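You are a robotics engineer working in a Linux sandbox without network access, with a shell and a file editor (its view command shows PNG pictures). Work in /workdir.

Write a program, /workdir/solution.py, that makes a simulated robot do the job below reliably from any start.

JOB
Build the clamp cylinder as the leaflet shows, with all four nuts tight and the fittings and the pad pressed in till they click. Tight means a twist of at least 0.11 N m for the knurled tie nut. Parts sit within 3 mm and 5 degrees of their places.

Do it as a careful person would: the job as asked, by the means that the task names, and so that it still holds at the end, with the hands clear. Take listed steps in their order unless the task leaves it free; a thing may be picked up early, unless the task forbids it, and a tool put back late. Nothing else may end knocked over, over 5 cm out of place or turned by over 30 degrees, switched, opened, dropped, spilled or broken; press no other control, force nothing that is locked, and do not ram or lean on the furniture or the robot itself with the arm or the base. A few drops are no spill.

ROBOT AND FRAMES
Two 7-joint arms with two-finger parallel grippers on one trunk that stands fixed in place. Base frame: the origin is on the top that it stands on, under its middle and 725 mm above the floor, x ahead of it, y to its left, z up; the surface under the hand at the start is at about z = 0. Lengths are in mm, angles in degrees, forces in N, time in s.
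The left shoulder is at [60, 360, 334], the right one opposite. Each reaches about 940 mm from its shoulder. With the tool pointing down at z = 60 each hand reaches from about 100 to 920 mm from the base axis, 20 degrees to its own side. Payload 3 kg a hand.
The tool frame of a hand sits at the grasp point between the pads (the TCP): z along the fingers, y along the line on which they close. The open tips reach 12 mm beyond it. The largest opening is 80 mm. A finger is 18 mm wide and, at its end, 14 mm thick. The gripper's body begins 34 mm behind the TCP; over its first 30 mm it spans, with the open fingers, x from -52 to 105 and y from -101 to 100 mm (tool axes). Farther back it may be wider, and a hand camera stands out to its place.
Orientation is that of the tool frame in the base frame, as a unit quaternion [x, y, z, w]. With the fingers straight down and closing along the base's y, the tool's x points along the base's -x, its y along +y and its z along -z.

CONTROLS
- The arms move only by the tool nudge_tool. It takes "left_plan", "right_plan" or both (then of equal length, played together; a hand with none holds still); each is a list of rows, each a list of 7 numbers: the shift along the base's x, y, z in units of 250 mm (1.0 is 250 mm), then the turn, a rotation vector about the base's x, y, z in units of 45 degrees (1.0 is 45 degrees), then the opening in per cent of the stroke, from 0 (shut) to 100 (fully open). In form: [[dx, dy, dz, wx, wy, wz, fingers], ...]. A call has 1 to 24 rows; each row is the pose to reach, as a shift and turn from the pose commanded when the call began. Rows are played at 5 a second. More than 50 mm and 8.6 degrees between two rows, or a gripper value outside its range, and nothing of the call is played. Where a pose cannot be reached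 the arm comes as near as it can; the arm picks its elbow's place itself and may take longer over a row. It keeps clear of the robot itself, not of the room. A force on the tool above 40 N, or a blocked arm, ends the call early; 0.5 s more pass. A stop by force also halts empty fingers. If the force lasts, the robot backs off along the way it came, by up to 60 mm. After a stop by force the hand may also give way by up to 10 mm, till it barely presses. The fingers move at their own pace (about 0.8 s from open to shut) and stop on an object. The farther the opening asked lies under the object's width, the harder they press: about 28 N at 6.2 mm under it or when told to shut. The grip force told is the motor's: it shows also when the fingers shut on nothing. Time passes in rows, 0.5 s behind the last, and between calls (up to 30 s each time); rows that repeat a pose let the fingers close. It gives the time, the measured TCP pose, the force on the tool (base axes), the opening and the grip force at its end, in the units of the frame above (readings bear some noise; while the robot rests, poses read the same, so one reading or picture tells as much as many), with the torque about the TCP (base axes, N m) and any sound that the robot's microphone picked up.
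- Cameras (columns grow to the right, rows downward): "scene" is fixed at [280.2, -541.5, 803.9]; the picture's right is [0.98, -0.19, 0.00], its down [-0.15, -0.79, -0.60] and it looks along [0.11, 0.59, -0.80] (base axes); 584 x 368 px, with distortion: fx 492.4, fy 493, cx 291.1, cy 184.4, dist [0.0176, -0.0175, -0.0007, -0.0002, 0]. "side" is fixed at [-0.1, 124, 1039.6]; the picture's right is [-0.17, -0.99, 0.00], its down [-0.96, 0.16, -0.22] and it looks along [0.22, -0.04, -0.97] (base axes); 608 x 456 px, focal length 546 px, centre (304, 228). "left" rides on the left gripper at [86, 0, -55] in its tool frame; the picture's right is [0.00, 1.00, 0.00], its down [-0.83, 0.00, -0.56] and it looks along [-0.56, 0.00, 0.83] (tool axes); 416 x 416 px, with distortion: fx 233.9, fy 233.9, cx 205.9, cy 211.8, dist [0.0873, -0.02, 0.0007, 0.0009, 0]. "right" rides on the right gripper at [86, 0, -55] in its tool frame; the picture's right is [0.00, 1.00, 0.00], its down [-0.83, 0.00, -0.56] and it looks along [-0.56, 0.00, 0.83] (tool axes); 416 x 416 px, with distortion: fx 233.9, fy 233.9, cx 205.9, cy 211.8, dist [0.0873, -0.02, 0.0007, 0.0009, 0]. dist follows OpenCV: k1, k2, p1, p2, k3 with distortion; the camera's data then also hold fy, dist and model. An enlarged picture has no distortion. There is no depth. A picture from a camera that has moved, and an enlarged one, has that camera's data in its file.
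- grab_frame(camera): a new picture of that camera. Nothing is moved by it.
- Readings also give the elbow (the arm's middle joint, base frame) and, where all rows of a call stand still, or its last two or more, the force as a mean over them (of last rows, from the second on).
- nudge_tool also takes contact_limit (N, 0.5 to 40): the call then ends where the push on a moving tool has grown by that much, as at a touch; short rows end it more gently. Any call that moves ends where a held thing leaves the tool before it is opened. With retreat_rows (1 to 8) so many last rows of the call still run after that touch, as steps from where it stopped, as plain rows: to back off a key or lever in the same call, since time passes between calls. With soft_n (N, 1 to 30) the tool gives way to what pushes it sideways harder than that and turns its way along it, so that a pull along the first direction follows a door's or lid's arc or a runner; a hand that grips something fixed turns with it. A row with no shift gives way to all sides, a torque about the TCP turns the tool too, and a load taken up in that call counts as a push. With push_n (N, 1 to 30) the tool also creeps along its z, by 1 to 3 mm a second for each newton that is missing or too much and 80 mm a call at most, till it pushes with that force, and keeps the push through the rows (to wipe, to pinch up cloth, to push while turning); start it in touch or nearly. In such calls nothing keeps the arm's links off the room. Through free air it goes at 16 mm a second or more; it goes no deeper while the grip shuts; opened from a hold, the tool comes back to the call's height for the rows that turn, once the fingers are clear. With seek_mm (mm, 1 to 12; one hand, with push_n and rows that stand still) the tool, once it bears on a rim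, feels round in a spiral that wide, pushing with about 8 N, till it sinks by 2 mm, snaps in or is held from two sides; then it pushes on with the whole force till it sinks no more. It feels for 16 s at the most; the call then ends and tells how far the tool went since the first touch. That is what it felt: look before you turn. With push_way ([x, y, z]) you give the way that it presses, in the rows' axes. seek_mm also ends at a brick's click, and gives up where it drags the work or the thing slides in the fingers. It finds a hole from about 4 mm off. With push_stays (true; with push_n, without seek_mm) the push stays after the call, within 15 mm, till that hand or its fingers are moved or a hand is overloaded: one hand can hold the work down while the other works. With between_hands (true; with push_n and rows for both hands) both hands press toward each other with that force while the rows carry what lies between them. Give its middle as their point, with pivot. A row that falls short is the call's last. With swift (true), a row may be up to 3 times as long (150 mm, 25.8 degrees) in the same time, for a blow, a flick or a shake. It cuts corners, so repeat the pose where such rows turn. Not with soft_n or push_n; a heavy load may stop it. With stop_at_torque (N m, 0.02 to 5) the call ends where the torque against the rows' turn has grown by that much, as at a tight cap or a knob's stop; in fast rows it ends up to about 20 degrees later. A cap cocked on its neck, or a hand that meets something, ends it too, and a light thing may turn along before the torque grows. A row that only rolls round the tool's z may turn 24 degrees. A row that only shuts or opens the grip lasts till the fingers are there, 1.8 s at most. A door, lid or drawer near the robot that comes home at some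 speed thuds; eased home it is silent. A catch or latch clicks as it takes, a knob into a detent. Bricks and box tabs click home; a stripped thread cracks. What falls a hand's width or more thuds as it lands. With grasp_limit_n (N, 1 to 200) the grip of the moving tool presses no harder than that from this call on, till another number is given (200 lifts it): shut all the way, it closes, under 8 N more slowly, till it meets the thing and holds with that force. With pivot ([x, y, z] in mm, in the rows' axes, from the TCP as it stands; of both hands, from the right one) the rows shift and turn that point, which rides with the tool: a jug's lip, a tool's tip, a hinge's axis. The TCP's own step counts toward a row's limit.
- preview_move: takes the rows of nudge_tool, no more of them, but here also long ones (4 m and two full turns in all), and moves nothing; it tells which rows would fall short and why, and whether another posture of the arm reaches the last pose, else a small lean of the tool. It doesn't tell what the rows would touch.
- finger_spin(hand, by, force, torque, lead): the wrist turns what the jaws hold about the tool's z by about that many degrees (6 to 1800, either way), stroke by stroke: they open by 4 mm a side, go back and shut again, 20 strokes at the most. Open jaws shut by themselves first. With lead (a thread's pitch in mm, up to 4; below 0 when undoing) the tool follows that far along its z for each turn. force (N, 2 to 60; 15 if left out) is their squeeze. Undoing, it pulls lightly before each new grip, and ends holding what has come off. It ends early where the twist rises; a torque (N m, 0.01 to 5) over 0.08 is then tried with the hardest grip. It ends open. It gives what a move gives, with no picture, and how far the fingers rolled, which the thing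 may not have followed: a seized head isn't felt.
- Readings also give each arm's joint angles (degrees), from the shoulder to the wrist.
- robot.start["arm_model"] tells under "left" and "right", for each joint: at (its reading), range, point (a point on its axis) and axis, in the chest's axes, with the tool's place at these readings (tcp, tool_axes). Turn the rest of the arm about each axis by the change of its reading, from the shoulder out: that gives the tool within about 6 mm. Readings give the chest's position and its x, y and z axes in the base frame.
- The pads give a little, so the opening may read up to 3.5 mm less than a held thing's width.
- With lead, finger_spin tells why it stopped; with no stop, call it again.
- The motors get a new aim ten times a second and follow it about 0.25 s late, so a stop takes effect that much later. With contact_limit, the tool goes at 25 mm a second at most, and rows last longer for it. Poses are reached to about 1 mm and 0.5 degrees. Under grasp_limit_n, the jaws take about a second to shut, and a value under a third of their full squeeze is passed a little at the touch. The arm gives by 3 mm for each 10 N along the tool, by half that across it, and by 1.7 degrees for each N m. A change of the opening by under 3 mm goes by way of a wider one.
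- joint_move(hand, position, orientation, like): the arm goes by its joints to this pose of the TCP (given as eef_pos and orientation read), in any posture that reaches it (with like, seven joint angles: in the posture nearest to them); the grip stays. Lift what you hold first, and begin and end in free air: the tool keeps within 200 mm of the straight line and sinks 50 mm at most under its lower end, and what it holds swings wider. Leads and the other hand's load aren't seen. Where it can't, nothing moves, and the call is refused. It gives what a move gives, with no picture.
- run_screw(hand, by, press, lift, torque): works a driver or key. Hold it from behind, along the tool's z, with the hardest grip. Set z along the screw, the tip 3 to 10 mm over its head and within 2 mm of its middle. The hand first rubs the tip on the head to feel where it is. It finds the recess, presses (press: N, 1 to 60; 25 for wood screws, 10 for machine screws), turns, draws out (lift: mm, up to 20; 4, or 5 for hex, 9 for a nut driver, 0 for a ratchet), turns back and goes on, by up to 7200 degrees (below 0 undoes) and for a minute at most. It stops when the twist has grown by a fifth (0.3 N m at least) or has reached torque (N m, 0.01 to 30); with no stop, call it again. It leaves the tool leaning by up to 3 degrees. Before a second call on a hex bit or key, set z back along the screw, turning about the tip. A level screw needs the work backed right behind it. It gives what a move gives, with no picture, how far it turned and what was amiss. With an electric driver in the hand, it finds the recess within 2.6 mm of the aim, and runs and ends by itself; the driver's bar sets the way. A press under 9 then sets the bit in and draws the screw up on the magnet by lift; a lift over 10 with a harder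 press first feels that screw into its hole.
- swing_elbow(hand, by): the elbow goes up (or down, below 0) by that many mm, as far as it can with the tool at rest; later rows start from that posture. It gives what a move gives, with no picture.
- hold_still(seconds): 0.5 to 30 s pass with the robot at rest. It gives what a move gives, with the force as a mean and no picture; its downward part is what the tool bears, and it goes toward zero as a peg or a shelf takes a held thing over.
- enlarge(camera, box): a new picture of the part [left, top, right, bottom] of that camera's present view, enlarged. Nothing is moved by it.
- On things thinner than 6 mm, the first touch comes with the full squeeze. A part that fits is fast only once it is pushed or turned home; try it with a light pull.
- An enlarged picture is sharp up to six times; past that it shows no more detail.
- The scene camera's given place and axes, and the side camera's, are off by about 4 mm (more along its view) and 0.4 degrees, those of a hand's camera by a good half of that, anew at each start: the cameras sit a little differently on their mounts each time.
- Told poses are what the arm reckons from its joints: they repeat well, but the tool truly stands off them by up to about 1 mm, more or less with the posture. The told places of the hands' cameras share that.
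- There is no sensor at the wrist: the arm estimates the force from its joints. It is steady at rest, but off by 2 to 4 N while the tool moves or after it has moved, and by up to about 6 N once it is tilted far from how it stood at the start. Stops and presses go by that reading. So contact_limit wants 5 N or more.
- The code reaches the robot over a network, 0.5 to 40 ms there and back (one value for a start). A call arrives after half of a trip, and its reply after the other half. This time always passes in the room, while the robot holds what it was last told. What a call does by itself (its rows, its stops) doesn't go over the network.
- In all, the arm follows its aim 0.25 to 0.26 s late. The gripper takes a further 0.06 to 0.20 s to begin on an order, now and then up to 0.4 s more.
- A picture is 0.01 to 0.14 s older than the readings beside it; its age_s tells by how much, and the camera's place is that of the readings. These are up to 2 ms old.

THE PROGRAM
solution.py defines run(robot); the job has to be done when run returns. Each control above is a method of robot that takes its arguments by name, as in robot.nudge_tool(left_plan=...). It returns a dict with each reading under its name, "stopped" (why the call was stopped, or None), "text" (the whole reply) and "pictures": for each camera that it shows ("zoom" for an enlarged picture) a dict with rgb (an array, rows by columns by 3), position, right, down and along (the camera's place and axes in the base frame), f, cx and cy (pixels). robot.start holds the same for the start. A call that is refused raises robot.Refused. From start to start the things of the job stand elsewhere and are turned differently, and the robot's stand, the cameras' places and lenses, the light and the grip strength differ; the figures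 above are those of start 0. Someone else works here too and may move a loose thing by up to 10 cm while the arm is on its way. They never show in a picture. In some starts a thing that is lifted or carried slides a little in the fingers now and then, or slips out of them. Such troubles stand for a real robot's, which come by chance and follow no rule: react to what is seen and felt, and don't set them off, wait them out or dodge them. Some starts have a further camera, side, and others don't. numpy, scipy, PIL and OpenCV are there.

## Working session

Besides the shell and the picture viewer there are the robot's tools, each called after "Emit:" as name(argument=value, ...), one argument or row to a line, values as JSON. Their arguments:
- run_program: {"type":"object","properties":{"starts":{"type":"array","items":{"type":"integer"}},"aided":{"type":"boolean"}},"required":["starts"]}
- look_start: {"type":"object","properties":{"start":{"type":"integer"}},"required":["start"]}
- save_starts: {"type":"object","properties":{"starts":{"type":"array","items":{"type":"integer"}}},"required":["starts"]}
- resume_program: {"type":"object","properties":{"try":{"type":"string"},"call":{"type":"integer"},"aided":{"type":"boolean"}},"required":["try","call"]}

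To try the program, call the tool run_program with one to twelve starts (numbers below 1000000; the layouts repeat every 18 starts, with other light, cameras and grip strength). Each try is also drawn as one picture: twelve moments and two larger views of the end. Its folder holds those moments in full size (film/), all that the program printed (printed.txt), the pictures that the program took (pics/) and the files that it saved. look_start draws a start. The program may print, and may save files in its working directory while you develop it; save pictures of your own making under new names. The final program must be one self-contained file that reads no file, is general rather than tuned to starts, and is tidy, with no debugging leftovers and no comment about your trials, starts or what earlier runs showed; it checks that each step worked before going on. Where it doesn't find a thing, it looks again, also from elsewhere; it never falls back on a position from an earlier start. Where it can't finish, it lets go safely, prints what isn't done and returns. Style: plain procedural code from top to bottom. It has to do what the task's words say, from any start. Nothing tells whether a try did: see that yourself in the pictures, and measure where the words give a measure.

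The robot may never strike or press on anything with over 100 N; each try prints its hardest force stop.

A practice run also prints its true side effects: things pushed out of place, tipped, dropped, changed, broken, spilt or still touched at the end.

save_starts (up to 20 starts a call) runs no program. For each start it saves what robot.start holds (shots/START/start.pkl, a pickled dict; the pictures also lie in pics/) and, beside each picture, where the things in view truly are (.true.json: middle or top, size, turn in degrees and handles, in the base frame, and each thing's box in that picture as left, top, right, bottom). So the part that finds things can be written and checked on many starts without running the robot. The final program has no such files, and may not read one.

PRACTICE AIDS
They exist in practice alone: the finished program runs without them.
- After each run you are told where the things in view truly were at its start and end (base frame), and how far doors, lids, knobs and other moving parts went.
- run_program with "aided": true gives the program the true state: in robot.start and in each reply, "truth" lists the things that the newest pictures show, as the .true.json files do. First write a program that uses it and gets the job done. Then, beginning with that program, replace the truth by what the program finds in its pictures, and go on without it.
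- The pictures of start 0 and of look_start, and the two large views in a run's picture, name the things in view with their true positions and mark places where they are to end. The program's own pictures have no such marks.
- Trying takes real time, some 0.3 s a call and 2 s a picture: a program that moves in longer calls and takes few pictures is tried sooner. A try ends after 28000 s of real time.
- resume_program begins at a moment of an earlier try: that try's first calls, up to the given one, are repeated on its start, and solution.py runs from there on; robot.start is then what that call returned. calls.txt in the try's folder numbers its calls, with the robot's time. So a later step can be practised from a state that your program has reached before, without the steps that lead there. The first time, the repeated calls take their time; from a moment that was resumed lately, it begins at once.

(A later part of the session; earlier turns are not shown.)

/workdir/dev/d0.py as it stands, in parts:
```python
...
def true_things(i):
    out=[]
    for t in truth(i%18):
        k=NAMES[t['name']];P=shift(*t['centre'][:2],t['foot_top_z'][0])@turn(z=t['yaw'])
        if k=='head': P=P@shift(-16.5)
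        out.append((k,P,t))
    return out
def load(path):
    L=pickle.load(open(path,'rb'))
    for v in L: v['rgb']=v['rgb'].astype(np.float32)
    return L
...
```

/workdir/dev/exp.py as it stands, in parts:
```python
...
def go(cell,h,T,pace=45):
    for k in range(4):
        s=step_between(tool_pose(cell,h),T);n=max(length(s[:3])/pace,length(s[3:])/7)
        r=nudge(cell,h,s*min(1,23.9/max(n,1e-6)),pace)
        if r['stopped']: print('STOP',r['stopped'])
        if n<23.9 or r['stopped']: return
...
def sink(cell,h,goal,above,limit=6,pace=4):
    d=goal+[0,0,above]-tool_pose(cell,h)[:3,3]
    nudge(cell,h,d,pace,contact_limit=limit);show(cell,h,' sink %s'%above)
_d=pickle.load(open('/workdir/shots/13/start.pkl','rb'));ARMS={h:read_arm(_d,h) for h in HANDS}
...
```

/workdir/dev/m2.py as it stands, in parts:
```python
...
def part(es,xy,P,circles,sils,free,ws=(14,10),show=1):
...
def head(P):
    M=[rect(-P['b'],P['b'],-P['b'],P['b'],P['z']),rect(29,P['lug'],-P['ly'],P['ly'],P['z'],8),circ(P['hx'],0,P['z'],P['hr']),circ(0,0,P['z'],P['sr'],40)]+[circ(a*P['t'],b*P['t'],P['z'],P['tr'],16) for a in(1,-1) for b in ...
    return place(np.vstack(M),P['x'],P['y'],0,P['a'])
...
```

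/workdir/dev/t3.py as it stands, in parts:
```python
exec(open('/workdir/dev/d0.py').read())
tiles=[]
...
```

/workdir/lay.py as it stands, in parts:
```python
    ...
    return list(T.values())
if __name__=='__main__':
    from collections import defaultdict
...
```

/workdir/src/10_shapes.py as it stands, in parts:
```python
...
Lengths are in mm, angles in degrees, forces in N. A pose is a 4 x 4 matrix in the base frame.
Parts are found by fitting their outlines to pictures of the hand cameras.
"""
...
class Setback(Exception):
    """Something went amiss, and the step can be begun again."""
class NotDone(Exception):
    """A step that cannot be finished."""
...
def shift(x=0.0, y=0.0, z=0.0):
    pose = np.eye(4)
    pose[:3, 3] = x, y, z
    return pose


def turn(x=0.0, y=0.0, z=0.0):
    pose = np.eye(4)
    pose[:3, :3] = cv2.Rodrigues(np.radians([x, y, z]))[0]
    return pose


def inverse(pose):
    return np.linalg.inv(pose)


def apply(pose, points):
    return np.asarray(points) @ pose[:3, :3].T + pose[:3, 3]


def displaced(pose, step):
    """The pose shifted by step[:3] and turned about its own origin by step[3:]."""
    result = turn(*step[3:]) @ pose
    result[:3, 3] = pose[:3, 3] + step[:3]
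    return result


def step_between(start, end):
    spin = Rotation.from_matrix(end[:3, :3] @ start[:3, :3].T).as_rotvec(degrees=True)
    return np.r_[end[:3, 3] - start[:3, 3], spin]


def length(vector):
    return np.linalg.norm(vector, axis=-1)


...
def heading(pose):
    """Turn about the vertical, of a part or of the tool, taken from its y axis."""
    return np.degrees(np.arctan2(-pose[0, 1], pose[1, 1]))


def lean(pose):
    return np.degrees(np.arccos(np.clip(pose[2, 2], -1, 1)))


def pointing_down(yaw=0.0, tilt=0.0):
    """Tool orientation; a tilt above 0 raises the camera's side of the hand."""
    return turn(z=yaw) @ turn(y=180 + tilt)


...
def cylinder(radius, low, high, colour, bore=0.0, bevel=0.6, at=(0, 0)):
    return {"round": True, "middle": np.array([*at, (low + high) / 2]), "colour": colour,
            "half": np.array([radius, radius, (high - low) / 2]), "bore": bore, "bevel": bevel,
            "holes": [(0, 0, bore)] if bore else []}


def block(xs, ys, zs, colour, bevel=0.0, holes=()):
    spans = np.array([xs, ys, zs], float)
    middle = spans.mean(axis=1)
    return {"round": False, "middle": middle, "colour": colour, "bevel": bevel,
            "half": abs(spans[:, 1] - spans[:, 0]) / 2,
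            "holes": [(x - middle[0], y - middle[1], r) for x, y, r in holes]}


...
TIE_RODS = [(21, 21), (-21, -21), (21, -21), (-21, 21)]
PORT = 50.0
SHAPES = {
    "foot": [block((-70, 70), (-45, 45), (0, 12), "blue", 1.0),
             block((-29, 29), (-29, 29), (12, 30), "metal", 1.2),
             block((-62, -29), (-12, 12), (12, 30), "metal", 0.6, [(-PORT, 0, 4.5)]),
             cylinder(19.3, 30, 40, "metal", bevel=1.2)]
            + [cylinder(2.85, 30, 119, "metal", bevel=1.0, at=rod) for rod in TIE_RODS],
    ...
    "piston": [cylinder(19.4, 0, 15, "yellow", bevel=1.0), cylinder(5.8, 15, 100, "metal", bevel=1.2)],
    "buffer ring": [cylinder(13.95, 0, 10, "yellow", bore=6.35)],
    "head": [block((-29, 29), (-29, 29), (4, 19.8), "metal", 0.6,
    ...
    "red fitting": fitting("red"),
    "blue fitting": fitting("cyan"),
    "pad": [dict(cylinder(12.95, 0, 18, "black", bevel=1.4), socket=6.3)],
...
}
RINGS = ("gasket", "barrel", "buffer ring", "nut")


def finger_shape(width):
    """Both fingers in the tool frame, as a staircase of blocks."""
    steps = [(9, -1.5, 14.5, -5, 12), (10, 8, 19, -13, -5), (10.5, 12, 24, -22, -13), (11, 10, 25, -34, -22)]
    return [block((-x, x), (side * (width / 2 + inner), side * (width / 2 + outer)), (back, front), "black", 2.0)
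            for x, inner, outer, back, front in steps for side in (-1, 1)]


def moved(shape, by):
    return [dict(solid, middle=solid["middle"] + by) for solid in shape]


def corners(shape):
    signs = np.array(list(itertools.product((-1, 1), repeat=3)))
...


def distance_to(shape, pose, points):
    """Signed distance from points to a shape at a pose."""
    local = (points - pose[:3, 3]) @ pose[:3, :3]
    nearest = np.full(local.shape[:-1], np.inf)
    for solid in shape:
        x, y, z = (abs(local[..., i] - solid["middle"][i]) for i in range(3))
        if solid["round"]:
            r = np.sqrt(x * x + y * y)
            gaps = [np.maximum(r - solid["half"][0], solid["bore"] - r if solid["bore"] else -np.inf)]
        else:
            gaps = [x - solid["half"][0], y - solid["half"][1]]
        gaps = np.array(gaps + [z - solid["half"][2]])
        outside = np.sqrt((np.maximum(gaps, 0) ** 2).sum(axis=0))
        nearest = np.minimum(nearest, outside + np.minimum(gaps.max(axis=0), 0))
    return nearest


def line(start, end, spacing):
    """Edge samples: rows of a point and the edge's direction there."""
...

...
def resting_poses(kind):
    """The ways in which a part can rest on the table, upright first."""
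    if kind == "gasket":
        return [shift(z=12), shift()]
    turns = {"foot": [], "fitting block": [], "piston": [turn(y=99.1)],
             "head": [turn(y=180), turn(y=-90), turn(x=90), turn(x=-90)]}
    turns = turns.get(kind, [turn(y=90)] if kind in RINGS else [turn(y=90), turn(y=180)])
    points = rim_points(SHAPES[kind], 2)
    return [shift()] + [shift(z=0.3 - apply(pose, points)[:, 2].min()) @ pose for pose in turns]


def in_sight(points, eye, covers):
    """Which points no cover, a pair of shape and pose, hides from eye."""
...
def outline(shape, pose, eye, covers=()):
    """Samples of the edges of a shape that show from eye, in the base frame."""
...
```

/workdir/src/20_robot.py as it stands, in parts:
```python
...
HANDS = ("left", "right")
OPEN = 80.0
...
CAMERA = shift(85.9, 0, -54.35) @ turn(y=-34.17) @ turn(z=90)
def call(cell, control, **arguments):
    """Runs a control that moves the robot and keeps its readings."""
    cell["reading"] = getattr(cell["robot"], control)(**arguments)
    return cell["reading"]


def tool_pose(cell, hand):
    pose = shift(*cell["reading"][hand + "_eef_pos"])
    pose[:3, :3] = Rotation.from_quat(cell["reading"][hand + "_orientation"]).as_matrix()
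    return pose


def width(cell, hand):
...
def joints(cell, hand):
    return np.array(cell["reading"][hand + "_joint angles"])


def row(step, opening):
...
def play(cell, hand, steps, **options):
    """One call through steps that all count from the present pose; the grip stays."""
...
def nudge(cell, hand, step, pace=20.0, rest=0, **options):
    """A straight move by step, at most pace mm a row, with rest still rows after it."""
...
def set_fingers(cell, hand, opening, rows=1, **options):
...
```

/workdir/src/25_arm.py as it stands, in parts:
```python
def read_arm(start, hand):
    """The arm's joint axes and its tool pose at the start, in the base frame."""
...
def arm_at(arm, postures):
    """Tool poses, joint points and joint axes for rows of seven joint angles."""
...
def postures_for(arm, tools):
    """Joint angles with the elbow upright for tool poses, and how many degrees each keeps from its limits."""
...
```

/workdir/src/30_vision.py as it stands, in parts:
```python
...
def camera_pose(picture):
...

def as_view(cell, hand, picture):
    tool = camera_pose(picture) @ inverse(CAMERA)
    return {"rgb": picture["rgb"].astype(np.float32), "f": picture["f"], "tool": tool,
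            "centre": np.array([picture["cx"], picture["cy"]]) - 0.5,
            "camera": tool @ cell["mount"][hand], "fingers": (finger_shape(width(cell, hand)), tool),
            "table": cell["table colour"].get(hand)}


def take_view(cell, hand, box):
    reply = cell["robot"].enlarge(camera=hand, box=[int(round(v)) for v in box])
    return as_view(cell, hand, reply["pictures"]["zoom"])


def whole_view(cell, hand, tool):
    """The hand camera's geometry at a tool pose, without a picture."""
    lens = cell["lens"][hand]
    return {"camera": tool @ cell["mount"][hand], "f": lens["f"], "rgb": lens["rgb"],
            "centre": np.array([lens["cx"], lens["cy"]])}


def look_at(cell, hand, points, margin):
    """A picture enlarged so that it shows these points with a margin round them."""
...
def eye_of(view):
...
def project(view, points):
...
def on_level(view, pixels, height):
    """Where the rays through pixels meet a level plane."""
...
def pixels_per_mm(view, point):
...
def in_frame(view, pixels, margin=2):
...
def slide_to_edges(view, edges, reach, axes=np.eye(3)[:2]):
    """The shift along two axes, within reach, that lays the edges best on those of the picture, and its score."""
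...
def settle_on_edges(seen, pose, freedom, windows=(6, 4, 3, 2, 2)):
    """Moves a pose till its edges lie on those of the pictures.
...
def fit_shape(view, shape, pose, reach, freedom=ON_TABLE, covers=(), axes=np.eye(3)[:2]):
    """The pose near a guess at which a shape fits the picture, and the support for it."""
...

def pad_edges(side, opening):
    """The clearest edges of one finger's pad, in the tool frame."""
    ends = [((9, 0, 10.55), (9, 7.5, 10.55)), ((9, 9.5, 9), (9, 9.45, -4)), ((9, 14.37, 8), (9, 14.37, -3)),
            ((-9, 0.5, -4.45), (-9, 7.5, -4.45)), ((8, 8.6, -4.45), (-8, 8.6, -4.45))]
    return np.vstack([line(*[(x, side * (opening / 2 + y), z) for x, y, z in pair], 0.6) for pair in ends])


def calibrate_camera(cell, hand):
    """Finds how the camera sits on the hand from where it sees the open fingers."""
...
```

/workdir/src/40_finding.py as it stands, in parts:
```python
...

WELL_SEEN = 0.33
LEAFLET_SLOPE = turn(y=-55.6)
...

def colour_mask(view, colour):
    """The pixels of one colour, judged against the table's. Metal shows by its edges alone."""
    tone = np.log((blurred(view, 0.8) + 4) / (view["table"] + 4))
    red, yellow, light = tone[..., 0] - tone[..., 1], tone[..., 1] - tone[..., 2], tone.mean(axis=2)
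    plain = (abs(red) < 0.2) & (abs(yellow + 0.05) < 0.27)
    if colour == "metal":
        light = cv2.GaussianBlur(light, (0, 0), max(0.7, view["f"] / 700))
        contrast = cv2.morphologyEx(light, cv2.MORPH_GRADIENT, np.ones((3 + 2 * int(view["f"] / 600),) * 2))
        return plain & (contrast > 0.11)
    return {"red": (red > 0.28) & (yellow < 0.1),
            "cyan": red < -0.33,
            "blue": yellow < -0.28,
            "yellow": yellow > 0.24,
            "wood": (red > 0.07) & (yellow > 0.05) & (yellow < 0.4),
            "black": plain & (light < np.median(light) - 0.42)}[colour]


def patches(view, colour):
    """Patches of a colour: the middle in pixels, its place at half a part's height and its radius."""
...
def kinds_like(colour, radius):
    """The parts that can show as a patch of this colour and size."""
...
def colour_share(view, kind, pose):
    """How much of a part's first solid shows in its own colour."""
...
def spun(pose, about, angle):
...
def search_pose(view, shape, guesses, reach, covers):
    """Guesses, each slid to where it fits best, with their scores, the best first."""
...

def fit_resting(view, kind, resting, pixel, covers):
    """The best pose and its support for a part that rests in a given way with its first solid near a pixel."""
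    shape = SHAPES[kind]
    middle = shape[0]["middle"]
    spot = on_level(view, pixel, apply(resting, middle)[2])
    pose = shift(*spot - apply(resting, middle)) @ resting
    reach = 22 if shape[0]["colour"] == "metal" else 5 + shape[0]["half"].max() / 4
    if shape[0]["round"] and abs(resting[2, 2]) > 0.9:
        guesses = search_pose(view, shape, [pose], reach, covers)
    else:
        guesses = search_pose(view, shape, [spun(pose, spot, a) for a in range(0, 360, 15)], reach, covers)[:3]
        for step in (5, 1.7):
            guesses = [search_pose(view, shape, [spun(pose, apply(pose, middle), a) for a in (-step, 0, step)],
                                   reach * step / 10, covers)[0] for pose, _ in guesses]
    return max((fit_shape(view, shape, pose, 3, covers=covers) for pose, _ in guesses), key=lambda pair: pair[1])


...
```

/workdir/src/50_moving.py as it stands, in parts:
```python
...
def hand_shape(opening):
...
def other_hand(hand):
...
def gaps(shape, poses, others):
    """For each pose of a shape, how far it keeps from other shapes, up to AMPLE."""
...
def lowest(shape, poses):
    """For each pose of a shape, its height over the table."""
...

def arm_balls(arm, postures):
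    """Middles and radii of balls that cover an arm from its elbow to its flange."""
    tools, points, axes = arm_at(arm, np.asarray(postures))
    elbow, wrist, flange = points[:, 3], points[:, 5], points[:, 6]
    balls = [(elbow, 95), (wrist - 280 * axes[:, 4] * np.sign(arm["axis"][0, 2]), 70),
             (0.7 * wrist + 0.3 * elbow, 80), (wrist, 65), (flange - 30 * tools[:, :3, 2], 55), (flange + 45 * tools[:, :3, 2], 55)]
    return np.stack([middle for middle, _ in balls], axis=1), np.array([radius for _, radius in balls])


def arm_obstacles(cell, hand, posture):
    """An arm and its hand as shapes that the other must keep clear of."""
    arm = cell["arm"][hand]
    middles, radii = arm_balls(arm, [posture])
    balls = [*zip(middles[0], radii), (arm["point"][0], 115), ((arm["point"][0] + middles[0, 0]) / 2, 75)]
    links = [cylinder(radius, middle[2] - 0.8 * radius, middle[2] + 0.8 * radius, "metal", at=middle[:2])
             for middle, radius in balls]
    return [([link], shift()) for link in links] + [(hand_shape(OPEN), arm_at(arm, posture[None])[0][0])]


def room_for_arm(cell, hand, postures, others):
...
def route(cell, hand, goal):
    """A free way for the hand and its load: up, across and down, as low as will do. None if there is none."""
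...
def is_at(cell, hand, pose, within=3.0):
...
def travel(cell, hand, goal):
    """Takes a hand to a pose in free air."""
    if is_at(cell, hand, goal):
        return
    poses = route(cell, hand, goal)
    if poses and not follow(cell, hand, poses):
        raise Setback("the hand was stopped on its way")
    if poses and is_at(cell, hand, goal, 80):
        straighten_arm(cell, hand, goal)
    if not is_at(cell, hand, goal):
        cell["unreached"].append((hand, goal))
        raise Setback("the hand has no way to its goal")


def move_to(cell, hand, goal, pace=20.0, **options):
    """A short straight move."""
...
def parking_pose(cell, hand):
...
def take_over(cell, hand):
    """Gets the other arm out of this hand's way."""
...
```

```bash
cd /workdir && grep -E "shut|turned| open|^\[" runs/015_*/printed.txt | cut -c1-150 | head -24; grep -E "shut|turned| open|strokes" runs/016_*/printed.txt | cut -c1-150; tail -c 5000 runs/016_*/printed.txt | tr -s ' ' | tail -5; ls runs/016_*
```

```text
 shut 246.6 [231.6, -98.7, 127.7] F [1.8, -2.3, 1.8] M [-0.14, 0.02, -0.06] w 13.2 31.2 
 turned 248.5 [230.5, -96.5, 127.6] F [-4.1, 5.3, 1.3] M [-0.06, -0.05, -0.1] w 13.2 30.5 
[-0.04, -0.02]
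 open 252.0 [230.5, -96.4, 127.6] F [-1.9, 2.3, 0.4] M [-0.06, -0.39, -0.02] w 20.2 0.1 
 shut 254.7 [231.5, -98.6, 127.4] F [1.2, -0.4, -0.1] M [0.05, -0.2, -0.11] w 13.2 31.1 
 turned 256.6 [230.1, -96.8, 127.2] F [-7.9, 5.2, 1.0] M [0.2, -0.08, 0.08] w 13.2 31.6 
[0.04, 0.07]
 open 259.9 [230.2, -96.9, 127.2] F [1.6, 1.4, -0.9] M [0.07, 0.04, 0.06] w 20.2 0.0 
 shut 262.7 [231.0, -98.6, 126.6] F [0.8, -1.6, 0.1] M [0.06, -0.15, -0.09] w 13.2 30.9 
 turned 264.6 [230.0, -96.7, 126.5] F [-5.9, 3.6, -0.2] M [0.08, -0.12, -0.03] w 13.2 30.5 
[-0.07, -0.1]
 open 267.9 [230.0, -96.6, 126.4] F [0.3, -1.1, -0.6] M [0.25, -0.13, -0.09] w 20.2 0.1 
 shut 270.6 [230.9, -98.4, 127.2] F [2.1, 0.2, -2.2] M [0.01, -0.13, -0.01] w 13.2 31.1 
 turned 272.5 [229.9, -96.5, 127.1] F [-3.5, 5.4, -0.2] M [0.04, -0.31, -0.14] w 13.2 31.6 
[-0.14, -0.14]
 open 276.0 [229.9, -96.5, 127.1] F [0.1, 0.8, -0.3] M [-0.02, -0.3, -0.14] w 20.2 0.0 
 shut 278.7 [230.2, -98.6, 127.4] F [2.3, -1.6, 0.3] M [0.0, 0.02, -0.1] w 13.2 30.6 
 turned 280.6 [228.8, -96.9, 127.3] F [-3.2, 4.0, -0.2] M [0.19, -0.24, -0.06] w 13.2 31.1 
[-0.05, -0.07]
 open 283.9 [228.9, -97.0, 127.2] F [-0.1, 0.6, -0.6] M [0.13, -0.26, -0.09] w 20.2 0.3 
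strokes 188.7 [244.1, -93.3, 132.8] F [0.3, -0.4, -0.2] M [0.08, -0.09, -0.11] w 19.7 0.0 
strokes 195.3 [242.5, -94.3, 132.0] F [1.0, 1.6, -1.6] M [0.07, -0.03, -0.14] w 19.4 0.1 
strokes 200.8 [242.7, -94.4, 132.0] F [1.5, 0.1, -0.2] M [0.06, 0.03, -0.02] w 20.0 0.0 
strokes 206.3 [242.7, -94.5, 131.9] F [-0.4, 1.4, -0.8] M [-0.07, -0.25, -0.01] w 19.7 0.1 
strokes 212.9 [242.1, -94.3, 133.3] F [-1.4, 0.7, -0.8] M [0.11, -0.24, -0.07] w 19.7 0.0 
strokes 219.6 [240.7, -94.5, 132.4] F [0.1, 1.4, 0.3] M [-0.04, -0.1, -0.17] w 19.7 0.1 
strokes 225.1 [240.7, -94.7, 132.1] F [-0.3, -0.1, -0.2] M [0.11, -0.22, 0.0] w 19.7 0.0 
strokes 231.8 [239.0, -94.4, 132.6] F [-0.1, 1.8, -0.6] M [-0.03, -0.22, 0.02] w 20.0 0.0 
strokes 238.4 [238.6, -95.4, 132.5] F [-0.4, 2.0, 1.3] M [-0.16, -0.19, -0.03] w 19.4 0.0 
strokes 245.1 [237.1, -95.0, 132.7] F [1.2, 1.0, -1.0] M [0.07, 0.05, -0.08] w 20.2 0.0 
strokes 251.3 [237.0, -95.8, 132.4] F [-1.4, 1.2, -0.6] M [0.06, -0.36, 0.07] w 20.0 0.1 
 shut 253.7 [236.2, -96.5, 126.7] F [1.3, -0.2, 0.6] M [-0.25, -0.14, 0.16] w 13.8 31.5 
 turned 255.2 [236.2, -95.9, 126.6] F [-1.0, 0.7, 1.4] M [0.13, -0.32, 0.15] w 13.8 31.6 
 open 256.1 [236.2, -95.9, 126.5] F [-0.5, 0.4, 0.5] M [0.1, -0.23, 0.02] w 20.0 0.1 
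 shut 259.2 [236.4, -96.0, 127.3] F [0.9, -1.7, -1.0] M [0.09, -0.11, -0.11] w 13.8 31.1 
 turned 260.7 [236.4, -95.9, 127.2] F [-0.6, 3.4, -1.0] M [-0.1, -0.44, 0.02] w 13.8 31.1 
 open 262.1 [236.4, -95.8, 127.1] F [-0.4, 1.5, -1.1] M [-0.14, -0.35, -0.13] w 19.7 0.1 
 shut 265.1 [236.2, -96.2, 126.9] F [1.1, 1.0, 0.6] M [0.09, -0.02, -0.04] w 13.5 30.6 
 turned 266.7 [236.1, -95.9, 126.8] F [-0.1, 4.6, -0.2] M [0.13, -0.03, 0.05] w 13.5 30.7 
 open 268.0 [236.1, -95.9, 126.8] F [-0.4, -0.4, 0.5] M [0.07, -0.28, -0.06] w 19.7 0.0 
 shut 271.0 [236.2, -96.3, 126.7] F [0.2, 2.2, -0.4] M [0.04, -0.13, 0.09] w 13.5 31.2 
 turned 272.5 [236.2, -96.0, 126.7] F [-4.3, 3.7, 0.5] M [0.27, -0.31, 0.04] w 13.5 31.2 
 open 273.9 [236.2, -96.0, 126.6] F [-1.0, -0.1, -1.3] M [0.05, -0.31, -0.06] w 20.5 0.1 
 shut 276.9 [236.2, -96.5, 126.5] F [-2.2, 1.2, -1.6] M [-0.13, -0.21, 0.02] w 13.2 31.2 
 turned 278.4 [236.6, -96.1, 126.6] F [-0.6, 5.6, 0.6] M [0.06, -0.2, 0.21] w 13.5 31.2 
 open 279.7 [236.6, -96.1, 126.6] F [-1.1, -1.4, 0.4] M [0.2, -0.29, -0.04] w 20.5 0.1 
 shut 282.8 [236.2, -97.0, 126.9] F [-1.5, 0.5, -0.3] M [0.13, -0.05, -0.08] w 13.2 31.1 
 turned 284.3 [236.3, -96.3, 127.0] F [-3.0, 6.2, 0.6] M [0.11, -0.34, 0.16] w 13.5 31.1 
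 open 285.6 [236.3, -96.3, 126.9] F [-0.3, 1.2, -0.5] M [-0.01, -0.22, -0.06] w 20.2 0.1 
 shut 288.6 [235.6, -97.7, 127.0] F [-3.3, 1.3, 0.3] M [0.01, -0.15, -0.13] w 13.2 30.7 
 turned 290.1 [236.6, -96.7, 126.9] F [2.9, 4.7, -0.5] M [0.05, -0.22, 0.09] w 13.2 31.1 
 open 291.4 [236.6, -96.6, 126.9] F [0.3, 0.2, 0.0] M [0.04, -0.27, -0.07] w 20.2 0.0 
 shut 294.5 [235.9, -97.5, 126.8] F [-1.3, 1.1, -2.3] M [0.1, -0.1, -0.07] w 13.2 30.7 
 turned 296.0 [235.5, -97.0, 126.6] F [-2.5, 3.6, -0.5] M [0.19, -0.22, 0.12] w 13.2 31.0 
 open 297.3 [235.5, -97.0, 126.6] F [0.2, 1.1, -0.6] M [-0.02, -0.24, -0.01] w 20.2 0.0 
 shut 294.5 [235.9, -97.5, 126.8] F [-1.3, 1.1, -2.3] M [0.1, -0.1, -0.07] w 13.2 30.7 
 turned 296.0 [235.5, -97.0, 126.6] F [-2.5, 3.6, -0.5] M [0.19, -0.22, 0.12] w 13.2 31.0 
 259 [([263.0, -84.0, 60.0], 160.0), ([236.0, -97.0, 117.0], 76.0)]
 open 297.3 [235.5, -97.0, 126.6] F [0.2, 1.1, -0.6] M [-0.02, -0.24, -0.01] w 20.2 0.0 
 
calls.txt
film
film.png
log.pkl
pics
printed.txt
solution.py
```

```bash
cd /workdir && tr -s ' ' < runs/017_*/printed.txt | cut -c1-330 | grep -v TXT
```

```text
 seek 177.5 [245.1, -93.3, 130.3] F [1.7, -1.8, 1.2] M [0.09, 0.05, 0.13] w 14.0 31.6 {'stopped': 'stopped in row 2 (right hand): it sank and bears again, or is held from two sides; the commanded pose is now the measured one', 'the right tool went since the first touch': [-0.2, -0.1, 0.0]}
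 jm [ 52.9 -27.4 2.9 168.3 1.9 38.6 23.3] [-24.1 -5.55 0. 147.6 25.09 78.13 21.62] [26.4] [-21. -5.3 -3. 147.4 24.7 78.1 22. ] 2.9 None
red fitting seen [ 365.55 -412.26 0. ] 130.9963549738156 0.809954908159044
down 185.8 [365.3, -411.9, 26.1] F [1.2, 1.5, -0.6] M [-0.15, -0.02, 0.24] w 29.7 0.1 
shut 187.1 [365.6, -412.4, 26.3] F [0.0, 0.8, -0.2] M [-0.1, -0.03, 0.03] w 14.3 31.2 
 grip [-17.29 0.21 19.22] 0.7452286687390558
 jm [-23.3 -5.4 -0.9 147.4 24.8 78.4 22.1] [ 31.4 1.36 0. 139.6 31.44 76.2 27.67] [34.4] [ 5.6 1.8 25.9 139.4 30.7 76. 28.2] 2.3 None
 inhand [ 1.67 -0.62 -1.81 0.82 -1.11 0.82] 0.69
 foot [269.89 -78.53 -1.26] 165.88 0.63
 goal [319.37 -91.12 44.82] 0
 aligned 193.5 [319.7, -91.1, 69.0] F [-0.7, 2.1, -0.9] M [-0.14, -0.1, 0.33] w 14.3 31.0 
 sink -2 196.8 [320.0, -91.5, 46.2] F [0.8, 1.0, -3.2] M [0.08, 0.12, 0.17] w 14.3 31.1 {'stopped': "stopped in row 14 (right hand): the force on the tool changed by as much as was asked; the commanded pose now lies on the row's line, as far along as the tool got", 'heard': 'snap'}
[([319.0, -91.0, 36.0], 0, [20.0, 51.0], 170.0)]
 sink -12 199.2 [320.0, -91.5, 46.2] F [0.1, 2.6, 0.4] M [-0.11, 0.05, 0.33] w 14.3 31.0 {'stopped': "stopped in row 4 (right hand): the force on the tool changed by as much as was asked; the commanded pose now lies on the row's line, as far along as the tool got"}
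[([319.0, -91.0, 36.0], 0, [20.0, 51.0], 170.0)]
 sink -12 201.5 [320.0, -91.5, 46.2] F [-1.0, 2.0, 0.2] M [-0.1, 0.0, 0.28] w 14.3 31.5 {'stopped': "stopped in row 4 (right hand): the force on the tool changed by as much as was asked; the commanded pose now lies on the row's line, as far along as the tool got"}
[([319.0, -91.0, 36.0], 0, [20.0, 51.0], 170.0)]
 sink -12 204.1 [320.0, -91.5, 46.2] F [-0.9, 2.1, 1.1] M [-0.08, -0.07, 0.31] w 14.3 31.0 {'stopped': "stopped in row 6 (right hand): the force on the tool changed by as much as was asked; the commanded pose now lies on the row's line, as far along as the tool got"}
[([319.0, -91.0, 36.0], 0, [20.0, 51.0], 170.0)]
 sink -12 206.9 [320.1, -91.5, 46.5] F [-0.1, 2.2, 0.8] M [-0.12, -0.05, 0.28] w 14.3 30.8 {'stopped': "stopped in row 7 (right hand): the force on the tool changed by as much as was asked; the commanded pose now lies on the row's line, as far along as the tool got", 'heard': 'pop'}
[([319.0, -91.0, 37.0], 0, [21.0, 52.0], 170.0)]
 jm [ 5.2 4.3 23.6 136.1 28.3 76.6 28. ] [ 68.33 19.36 0. 112.97 0.01 47.66 -21.65] [61.03] [ 68.1 19.3 0.4 113.1 -0.3 47.5 -21.3] 2.5 None
pad seen [285.86 205.61 0. ] 146.80508000505722 0.6392468770345052
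down 217.6 [286.4, 205.3, 18.9] F [0.5, 0.5, 0.3] M [-0.05, -0.1, 0.01] w 44.0 0.0 
shut 218.9 [286.8, 205.1, 18.9] F [0.6, 0.4, 0.5] M [0.07, -0.07, -0.09] w 24.6 31.2 
 grip [-0.81 -0.14 18.89] 0.5861165364583333
 jm [ 66.1 19.3 2.1 112.9 -0.6 48.2 -21.4] [ 53.23 -21.63 0. 163.47 0.01 38.14 -22.63] [10.53] [ 52.5 -21.4 0.7 163.3 0.5 38.3 -23.3] 2.1 None
 inhand [-1.16 -0.07 0.63 0.4 -3.55 -0.01] 0.66
 foot [269.97 -76.91 -0.62] 165.58 0.66
 goal [269.51 -78.44 146.1 ] 0
 aligned 224.8 [270.6, -78.5, 166.9] F [0.9, 2.7, -0.5] M [-0.18, -0.13, 0.07] w 24.6 31.0 
 sink -2 226.5 [269.8, -77.5, 158.8] F [1.1, 1.2, 1.0] M [0.01, -0.06, 0.03] w 24.6 30.8 {'stopped': "stopped in row 6 (right hand): the force on the tool changed by as much as was asked; the commanded pose now lies on the row's line, as far along as the tool got"}
 seek 232.0 [270.0, -78.5, 148.8] F [1.5, 0.2, 1.3] M [0.0, -0.06, -0.05] w 24.6 31.2 {'stopped': 'stopped in row 2 (right hand): it sank and bears again, or is held from two sides; the commanded pose is now the measured one', 'the right tool went since the first touch': [0.2, -1.3, -9.7]}
[([270.0, -78.0, 139.0], 9, [128.0, 151.0], 94.0)]
 sink -12 234.4 [270.4, -77.8, 149.3] F [0.6, -0.4, 2.4] M [-0.01, -0.13, -0.09] w 24.6 31.5 {'stopped': "stopped in row 5 (right hand): the force on the tool changed by as much as was asked; the commanded pose now lies on the row's line, as far along as the tool got"}
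[([270.0, -77.0, 139.0], 9, [128.0, 151.0], 94.0)]
 sink -12 237.2 [270.1, -78.3, 148.9] F [0.5, 0.0, 4.2] M [-0.02, -0.07, -0.12] w 24.6 31.2 {'stopped': "stopped in row 6 (right hand): the force on the tool changed by as much as was asked; the commanded pose now lies on the row's line, as far along as the tool got"}
[([270.0, -77.0, 139.0], 8, [128.0, 151.0], 94.0)]
 sink -12 240.3 [270.4, -77.8, 148.0] F [0.1, 1.7, 0.5] M [0.14, 0.15, -0.01] w 24.6 31.1 {'stopped': "stopped in row 8 (right hand): the force on the tool changed by as much as was asked; the commanded pose now lies on the row's line, as far along as the tool got", 'heard': 'snap'}
[([270.0, -77.0, 139.0], 1, [130.0, 149.0], 93.0)]
 sink -12 243.8 [271.1, -78.9, 147.0] F [-0.6, 1.6, 3.9] M [-0.02, -0.1, 0.05] w 24.6 30.8 {'stopped': "stopped in row 10 (right hand): the force on the tool changed by as much as was asked; the commanded pose now lies on the row's line, as far along as the tool got"}
[([270.0, -78.0, 139.0], 1, [130.0, 149.0], 93.0)]
 
```

```bash
cd /workdir && python3 - <<'E'
p='/workdir/src/10_shapes.py';s=open(p).read()
s=s.replace('''RINGS = ("gasket", "barrel", "buffer ring", "nut")
''','''RINGS = ("gasket", "barrel", "buffer ring", "nut")
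HAND_BODY = [block((-22, 22), (-101, 101), (-105, -34), "metal"), block((-52, -22), (-16, 16), (-80, -40), "metal"),
             cylinder(48, -265, -100, "metal"),
             block((73, 108), (-22, 22), (-83, -50), "black"), block((22, 90), (-12, 12), (-102, -70), "black")]
POST = [cylinder(52, 0, 100, "black"), cylinder(30, 100, 800, "black"), block((0, 82), (-27, 27), (0, 135), "black")]
FARTHEST = 735.0
WALL = [block((FARTHEST, FARTHEST + 200), (-900, 900), (0, 1000), "paper")]
''')
s=s.replace('''             "head": [turn(y=180), turn(y=-90), turn(x=90), turn(x=-90)]}''','''             "head": [turn(y=180), turn(y=-90)]}''')
s=s.replace('''def distance_to(''','''def height_of(kind):
    return corners(SHAPES[kind])[:, 2].max()


def distance_to(''')
open(p,'w').write(s)

p='/workdir/src/20_robot.py';s=open(p).read()
s=s.replace('''    cell["reading"] = getattr(cell["robot"], control)(**arguments)
    return cell["reading"]
''','''    reading = cell["reading"] = getattr(cell["robot"], control)(**arguments)
    cell["heard"] += " " + str(reading.get("heard") or "")
    return reading
''')
open(p,'w').write(s)

p='/workdir/src/50_moving.py';s=open(p).read()
a=s.index('def arm_balls');b=s.index('def arm_obstacles')
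s=s[:a]+'''def arm_balls(arm, postures):
    """Middles and radii of balls that cover an arm from its elbow to its wrist."""
    _, points, axes = arm_at(arm, np.asarray(postures))
    elbow, wrist = points[:, 3], points[:, 5]
    middles = [elbow, (elbow + wrist) / 2, wrist - 55 * axes[:, 5], wrist + 55 * axes[:, 5]]
    return np.stack(middles, axis=1), np.array([95, 85, 60, 60])


'''+s[b:]
open(p,'w').write(s)

p='/workdir/src/30_vision.py';s=open(p).read()
a=s.index('def as_view');b=s.index('def whole_view')
s=s[:a]+'''def take_view(cell, hand, box):
    """An enlarged picture of a hand's camera with its geometry, and what of the hand and its load covers it."""
    picture = cell["robot"].enlarge(camera=hand, box=[int(round(v)) for v in box])["pictures"]["zoom"]
    tool = camera_pose(picture) @ inverse(CAMERA)
    held = cell["held"][hand]
    return {"rgb": picture["rgb"].astype(np.float32), "f": picture["f"], "tool": tool,
            "centre": np.array([picture["cx"], picture["cy"]]) - 0.5, "camera": tool @ cell["mount"][hand],
            "hand": [(finger_shape(width(cell, hand)) + HAND_BODY[:1], tool)],
            "load": [(SHAPES[held["kind"]], tool @ held["pose"])] if held else [],
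            "table": cell["table colour"].get(hand)}


'''+s[b:]
s=s.replace('''def pad_edges(''','''def fit_in_views(views, shape, pose, freedom, covers=()):
    """The pose, very near a guess, that suits several pictures at once."""
    seen = [(view, outline(shape, pose, eye_of(view), [*view["hand"], *view["load"], *covers])) for view in views]
    return settle_on_edges(seen, pose, freedom, (8, 8, 6, 4, 3, 3))


def pad_edges(''')
open(p,'w').write(s)

p='/workdir/src/40_finding.py';s=open(p).read()
a=s.index('WELL_SEEN');b=s.index('def colour_mask')
s=s[:a]+'''WELL_SEEN = 0.42
LEAFLET_SLOPE = turn(y=-55.6)


'''+s[b:]
a=s.index('def fit_resting')
s=s[:a]+'''def fit_resting(view, shape, resting, pixel, covers):
    """The best pose and its support for a shape that rests in a given way with its first solid near a pixel."""
    middle = shape[0]["middle"]
    spot = on_level(view, pixel, apply(resting, middle)[2])
    pose = shift(*spot - apply(resting, middle)) @ resting
    reach = 22 if shape[0]["colour"] == "metal" else 5 + shape[0]["half"].max() / 4
    if shape[0]["round"] and abs(resting[2, 2]) > 0.9:
        guesses = search_pose(view, shape, [pose], reach, covers)
    else:
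        guesses = search_pose(view, shape, [spun(pose, spot, a) for a in range(0, 360, 15)], reach, covers)[:2]
        guesses += [(spun(pose, apply(pose, middle), 180), score) for pose, score in guesses]
        for step in (5, 1.7):
            guesses = [search_pose(view, shape, [spun(pose, apply(pose, middle), a) for a in (-step, 0, step)],
                                   reach * step / 10, covers)[0] for pose, _ in guesses]
    return max((fit_shape(view, shape, pose, 3, covers=covers) for pose, _ in guesses), key=lambda pair: pair[1])


def evidence(view, shape, pose, borne_out, covers):
    """Grows with the length of the edges that a fit explains, so that fuller explanations win."""
    edges = outline(shape, pose, eye_of(view), covers)
    cells = np.round(project(view, edges[:, :3]) / (3 * pixels_per_mm(view, pose[:3, 3])))
    return (borne_out - 0.3) * len(np.unique(cells, axis=0))


def recognise(cell, view, kinds, pixel):
    """The thing of one of these kinds that shows at a pixel, or None."""
    covers, fits = view["hand"] + view["load"], []
    for fallen in (False, True):
        for kind in kinds:
            shape = shape_of(cell, kind)
            for resting in resting_poses(kind):
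                if (lean(resting) > 1) == fallen:
                    pose, borne_out = fit_resting(view, shape, resting, pixel, covers)
                    if borne_out > WELL_SEEN + 0.08 * fallen and colour_share(view, kind, pose) > 0.2:
                        thing = {"kind": kind, "pose": pose, "support": borne_out}
                        fits.append((evidence(view, shape, pose, borne_out, covers), thing))
        if any(thing["support"] > 0.58 for _, thing in fits):
            break
    return max(fits, key=lambda fit: fit[0])[1] if fits else None


def find_leaflet(view):
    """The leaflet as a thing, from its blue panel and the lines between its panels."""
    lines = [line((x, -205, 0), (x, 205, 0), 8) for x in (0, 94, 179)]
    lines += [line((8, y, 0), (240, y, 0), 8) for y in (-208, -102, 0, 102, 208)]
    lines, panel = np.vstack(lines), apply(LEAFLET_SLOPE, [42, -153, 0])
    best = {"kind": "leaflet", "pose": None, "support": 0.0}
    for pixel, _, radius in patches(view, "blue"):
        for yaw in range(-30, 31, 2) if 35 < radius < 85 else ():
            pose = shift(*on_level(view, pixel, panel[2])) @ turn(z=yaw) @ shift(*-panel) @ LEAFLET_SLOPE
            edges = np.hstack([apply(pose, lines[:, :3]), lines[:, 3:] @ pose[:3, :3].T])
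            edges = edges[in_frame(view, project(view, edges[:, :3]))]
            if len(edges) > len(lines) / 2:
                step, score = slide_to_edges(view, edges, 20)
                if score > best["support"]:
                    best.update(pose=shift(*step) @ pose, support=score)
    return best


def things_of(cell, kind):
    """The listed things of a kind, the best seen first."""
    return sorted((thing for thing in cell["things"] if thing["kind"] == kind), key=lambda thing: -thing["support"])


def forget(cell, thing):
    cell["things"] = [other for other in cell["things"] if other is not thing]


def note(cell, thing):
    """Lists a thing. Of the large ones only the newest is kept."""
    if thing["kind"] in ("foot", "leaflet", "fitting block", "gasket rest"):
        cell["things"] = [other for other in cell["things"] if other["kind"] != thing["kind"]]
    cell["things"] = cell["things"] + [thing]
    if thing["kind"] == "gasket" and not things_of(cell, "gasket rest"):
        note(cell, {"kind": "gasket rest", "pose": shift(*thing["pose"][:2, 3]), "support": thing["support"]})


def shape_of(cell, kind):
    """A kind's shape; that of the foot takes in the parts built onto it."""
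    built = cell["built"] if kind == "foot" else []
    return SHAPES[kind] + [solid for part in built for solid in moved(SHAPES[part["kind"]], part["at"])]


def surroundings(cell, but=None):
    """Pairs of shape and pose for all that stands on or by the table."""
    bases = [[cylinder(92, 0, 150, "metal", at=arm["point"][0, :2] - [12, 0]),
              cylinder(75, 150, 420, "metal", at=arm["point"][0, :2])] for arm in cell["arm"].values()]
    things = [(shape_of(cell, thing["kind"]), thing["pose"]) for thing in cell["things"] if thing is not but]
    return [(shape, shift()) for shape in [POST, WALL, *bases]] + things


def accounted_for(cell, view, spot):
    """Whether the ray to a spot meets the hand or something known."""
    ray = spot + np.linspace(-0.03, 0.9, 200)[:, None] * (eye_of(view) - spot)
    return any(distance_to([dict(solid, bore=0) for solid in shape], pose, ray).min() < 2.5
               for shape, pose in view["hand"] + view["load"] + surroundings(cell)
               if shape[0] is not SHAPES["gasket rest"][0])


def still_there(cell, view, thing):
    """False if the picture shows the thing's place well, but not the thing."""
    shape, pose = shape_of(cell, thing["kind"]), thing["pose"]
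    covers = view["hand"] + view["load"] + surroundings(cell, thing)
    points = apply(pose, corners(shape[:1]))
    if not in_frame(view, project(view, points)).all() or in_sight(points, eye_of(view), covers).mean() < 0.7:
        return True
    if shape[0]["colour"] != "metal" and shape[0]["half"][0] < 20:
        return colour_share(view, thing["kind"], pose) > 0.2
    return slide_to_edges(view, outline(shape, pose, eye_of(view)), 3)[1] > 0.27


def scan(cell, hand, near=None):
    """Brings the list of things up to date with what a hand's camera sees, or with that near one spot."""
    whole = take_view(cell, hand, [0, 0, *cell["lens"][hand]["rgb"].shape[1::-1]])
    if whole["table"] is None:
        whole["table"] = cell["table colour"][hand] = np.median(whole["rgb"][:240].reshape(-1, 3), axis=0)
    if near is None:
        leaflet = find_leaflet(whole)
        if leaflet["support"] > max([0.36] + [old["support"] - 0.05 for old in things_of(cell, "leaflet")]):
            note(cell, leaflet)

    def matters(spot):
        within = length(spot[:2] - eye_of(whole)[:2]) < 1.5 * eye_of(whole)[2] and 0 < spot[0] < FARTHEST - 20
        return within and (near is None or length(spot[:2] - near[:2]) < 140)

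    for thing in cell["things"]:
        if thing["kind"] not in ("leaflet", "gasket rest") and matters(thing["pose"][:3, 3]):
            if not still_there(cell, whole, thing):
                forget(cell, thing)
    for colour in ("blue", "wood", "red", "cyan", "yellow", "metal", "black"):
        for pixel, spot, radius in patches(whole, colour):
            kinds = kinds_like(colour, radius)
            if kinds and matters(spot) and not accounted_for(cell, whole, spot):
                size = max(length(np.ptp(corners(SHAPES[kind]), axis=0)) for kind in kinds)
                view = look_at(cell, hand, spot, 12 + 0.6 * size)
                thing = recognise(cell, view, kinds, project(view, spot))
                if thing:
                    note(cell, thing)


'''
open(p,'w').write(s)
E
cat > src/60_grasping.py <<'E'
# ---------------------------------------------------------------- searching

LOOKOUTS = [("left", 470, 300, 390, 0, 34), ("right", 470, -200, 390, 0, 34), ("right", 560, -20, 380, 0, 12),
            ("right", 330, -30, 260, 0, 25), ("left", 370, 470, 330, 0, 25), ("right", 520, -330, 330, -30, 5),
            ("left", 330, 170, 260, -40, 10), ("right", 380, -150, 240, 60, 5)]


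def search(cell, found):
    """Looks over the table from one lookout after another till found() holds."""
    for hand, x, y, z, yaw, tilt in LOOKOUTS:
        if found():
            return True
        try:
            if length(tool_pose(cell, other_hand(hand))[:2, 3] - [x, y]) < 450 or cell["built"]:
                take_over(cell, hand)
            travel(cell, hand, shift(x, y, z) @ pointing_down(yaw, tilt))
            scan(cell, hand)
        except Setback:
            continue
    return found()


def find(cell, kind):
    if not search(cell, lambda: things_of(cell, kind)):
        raise NotDone(f"the {kind} is nowhere to be seen")
    return things_of(cell, kind)[0]


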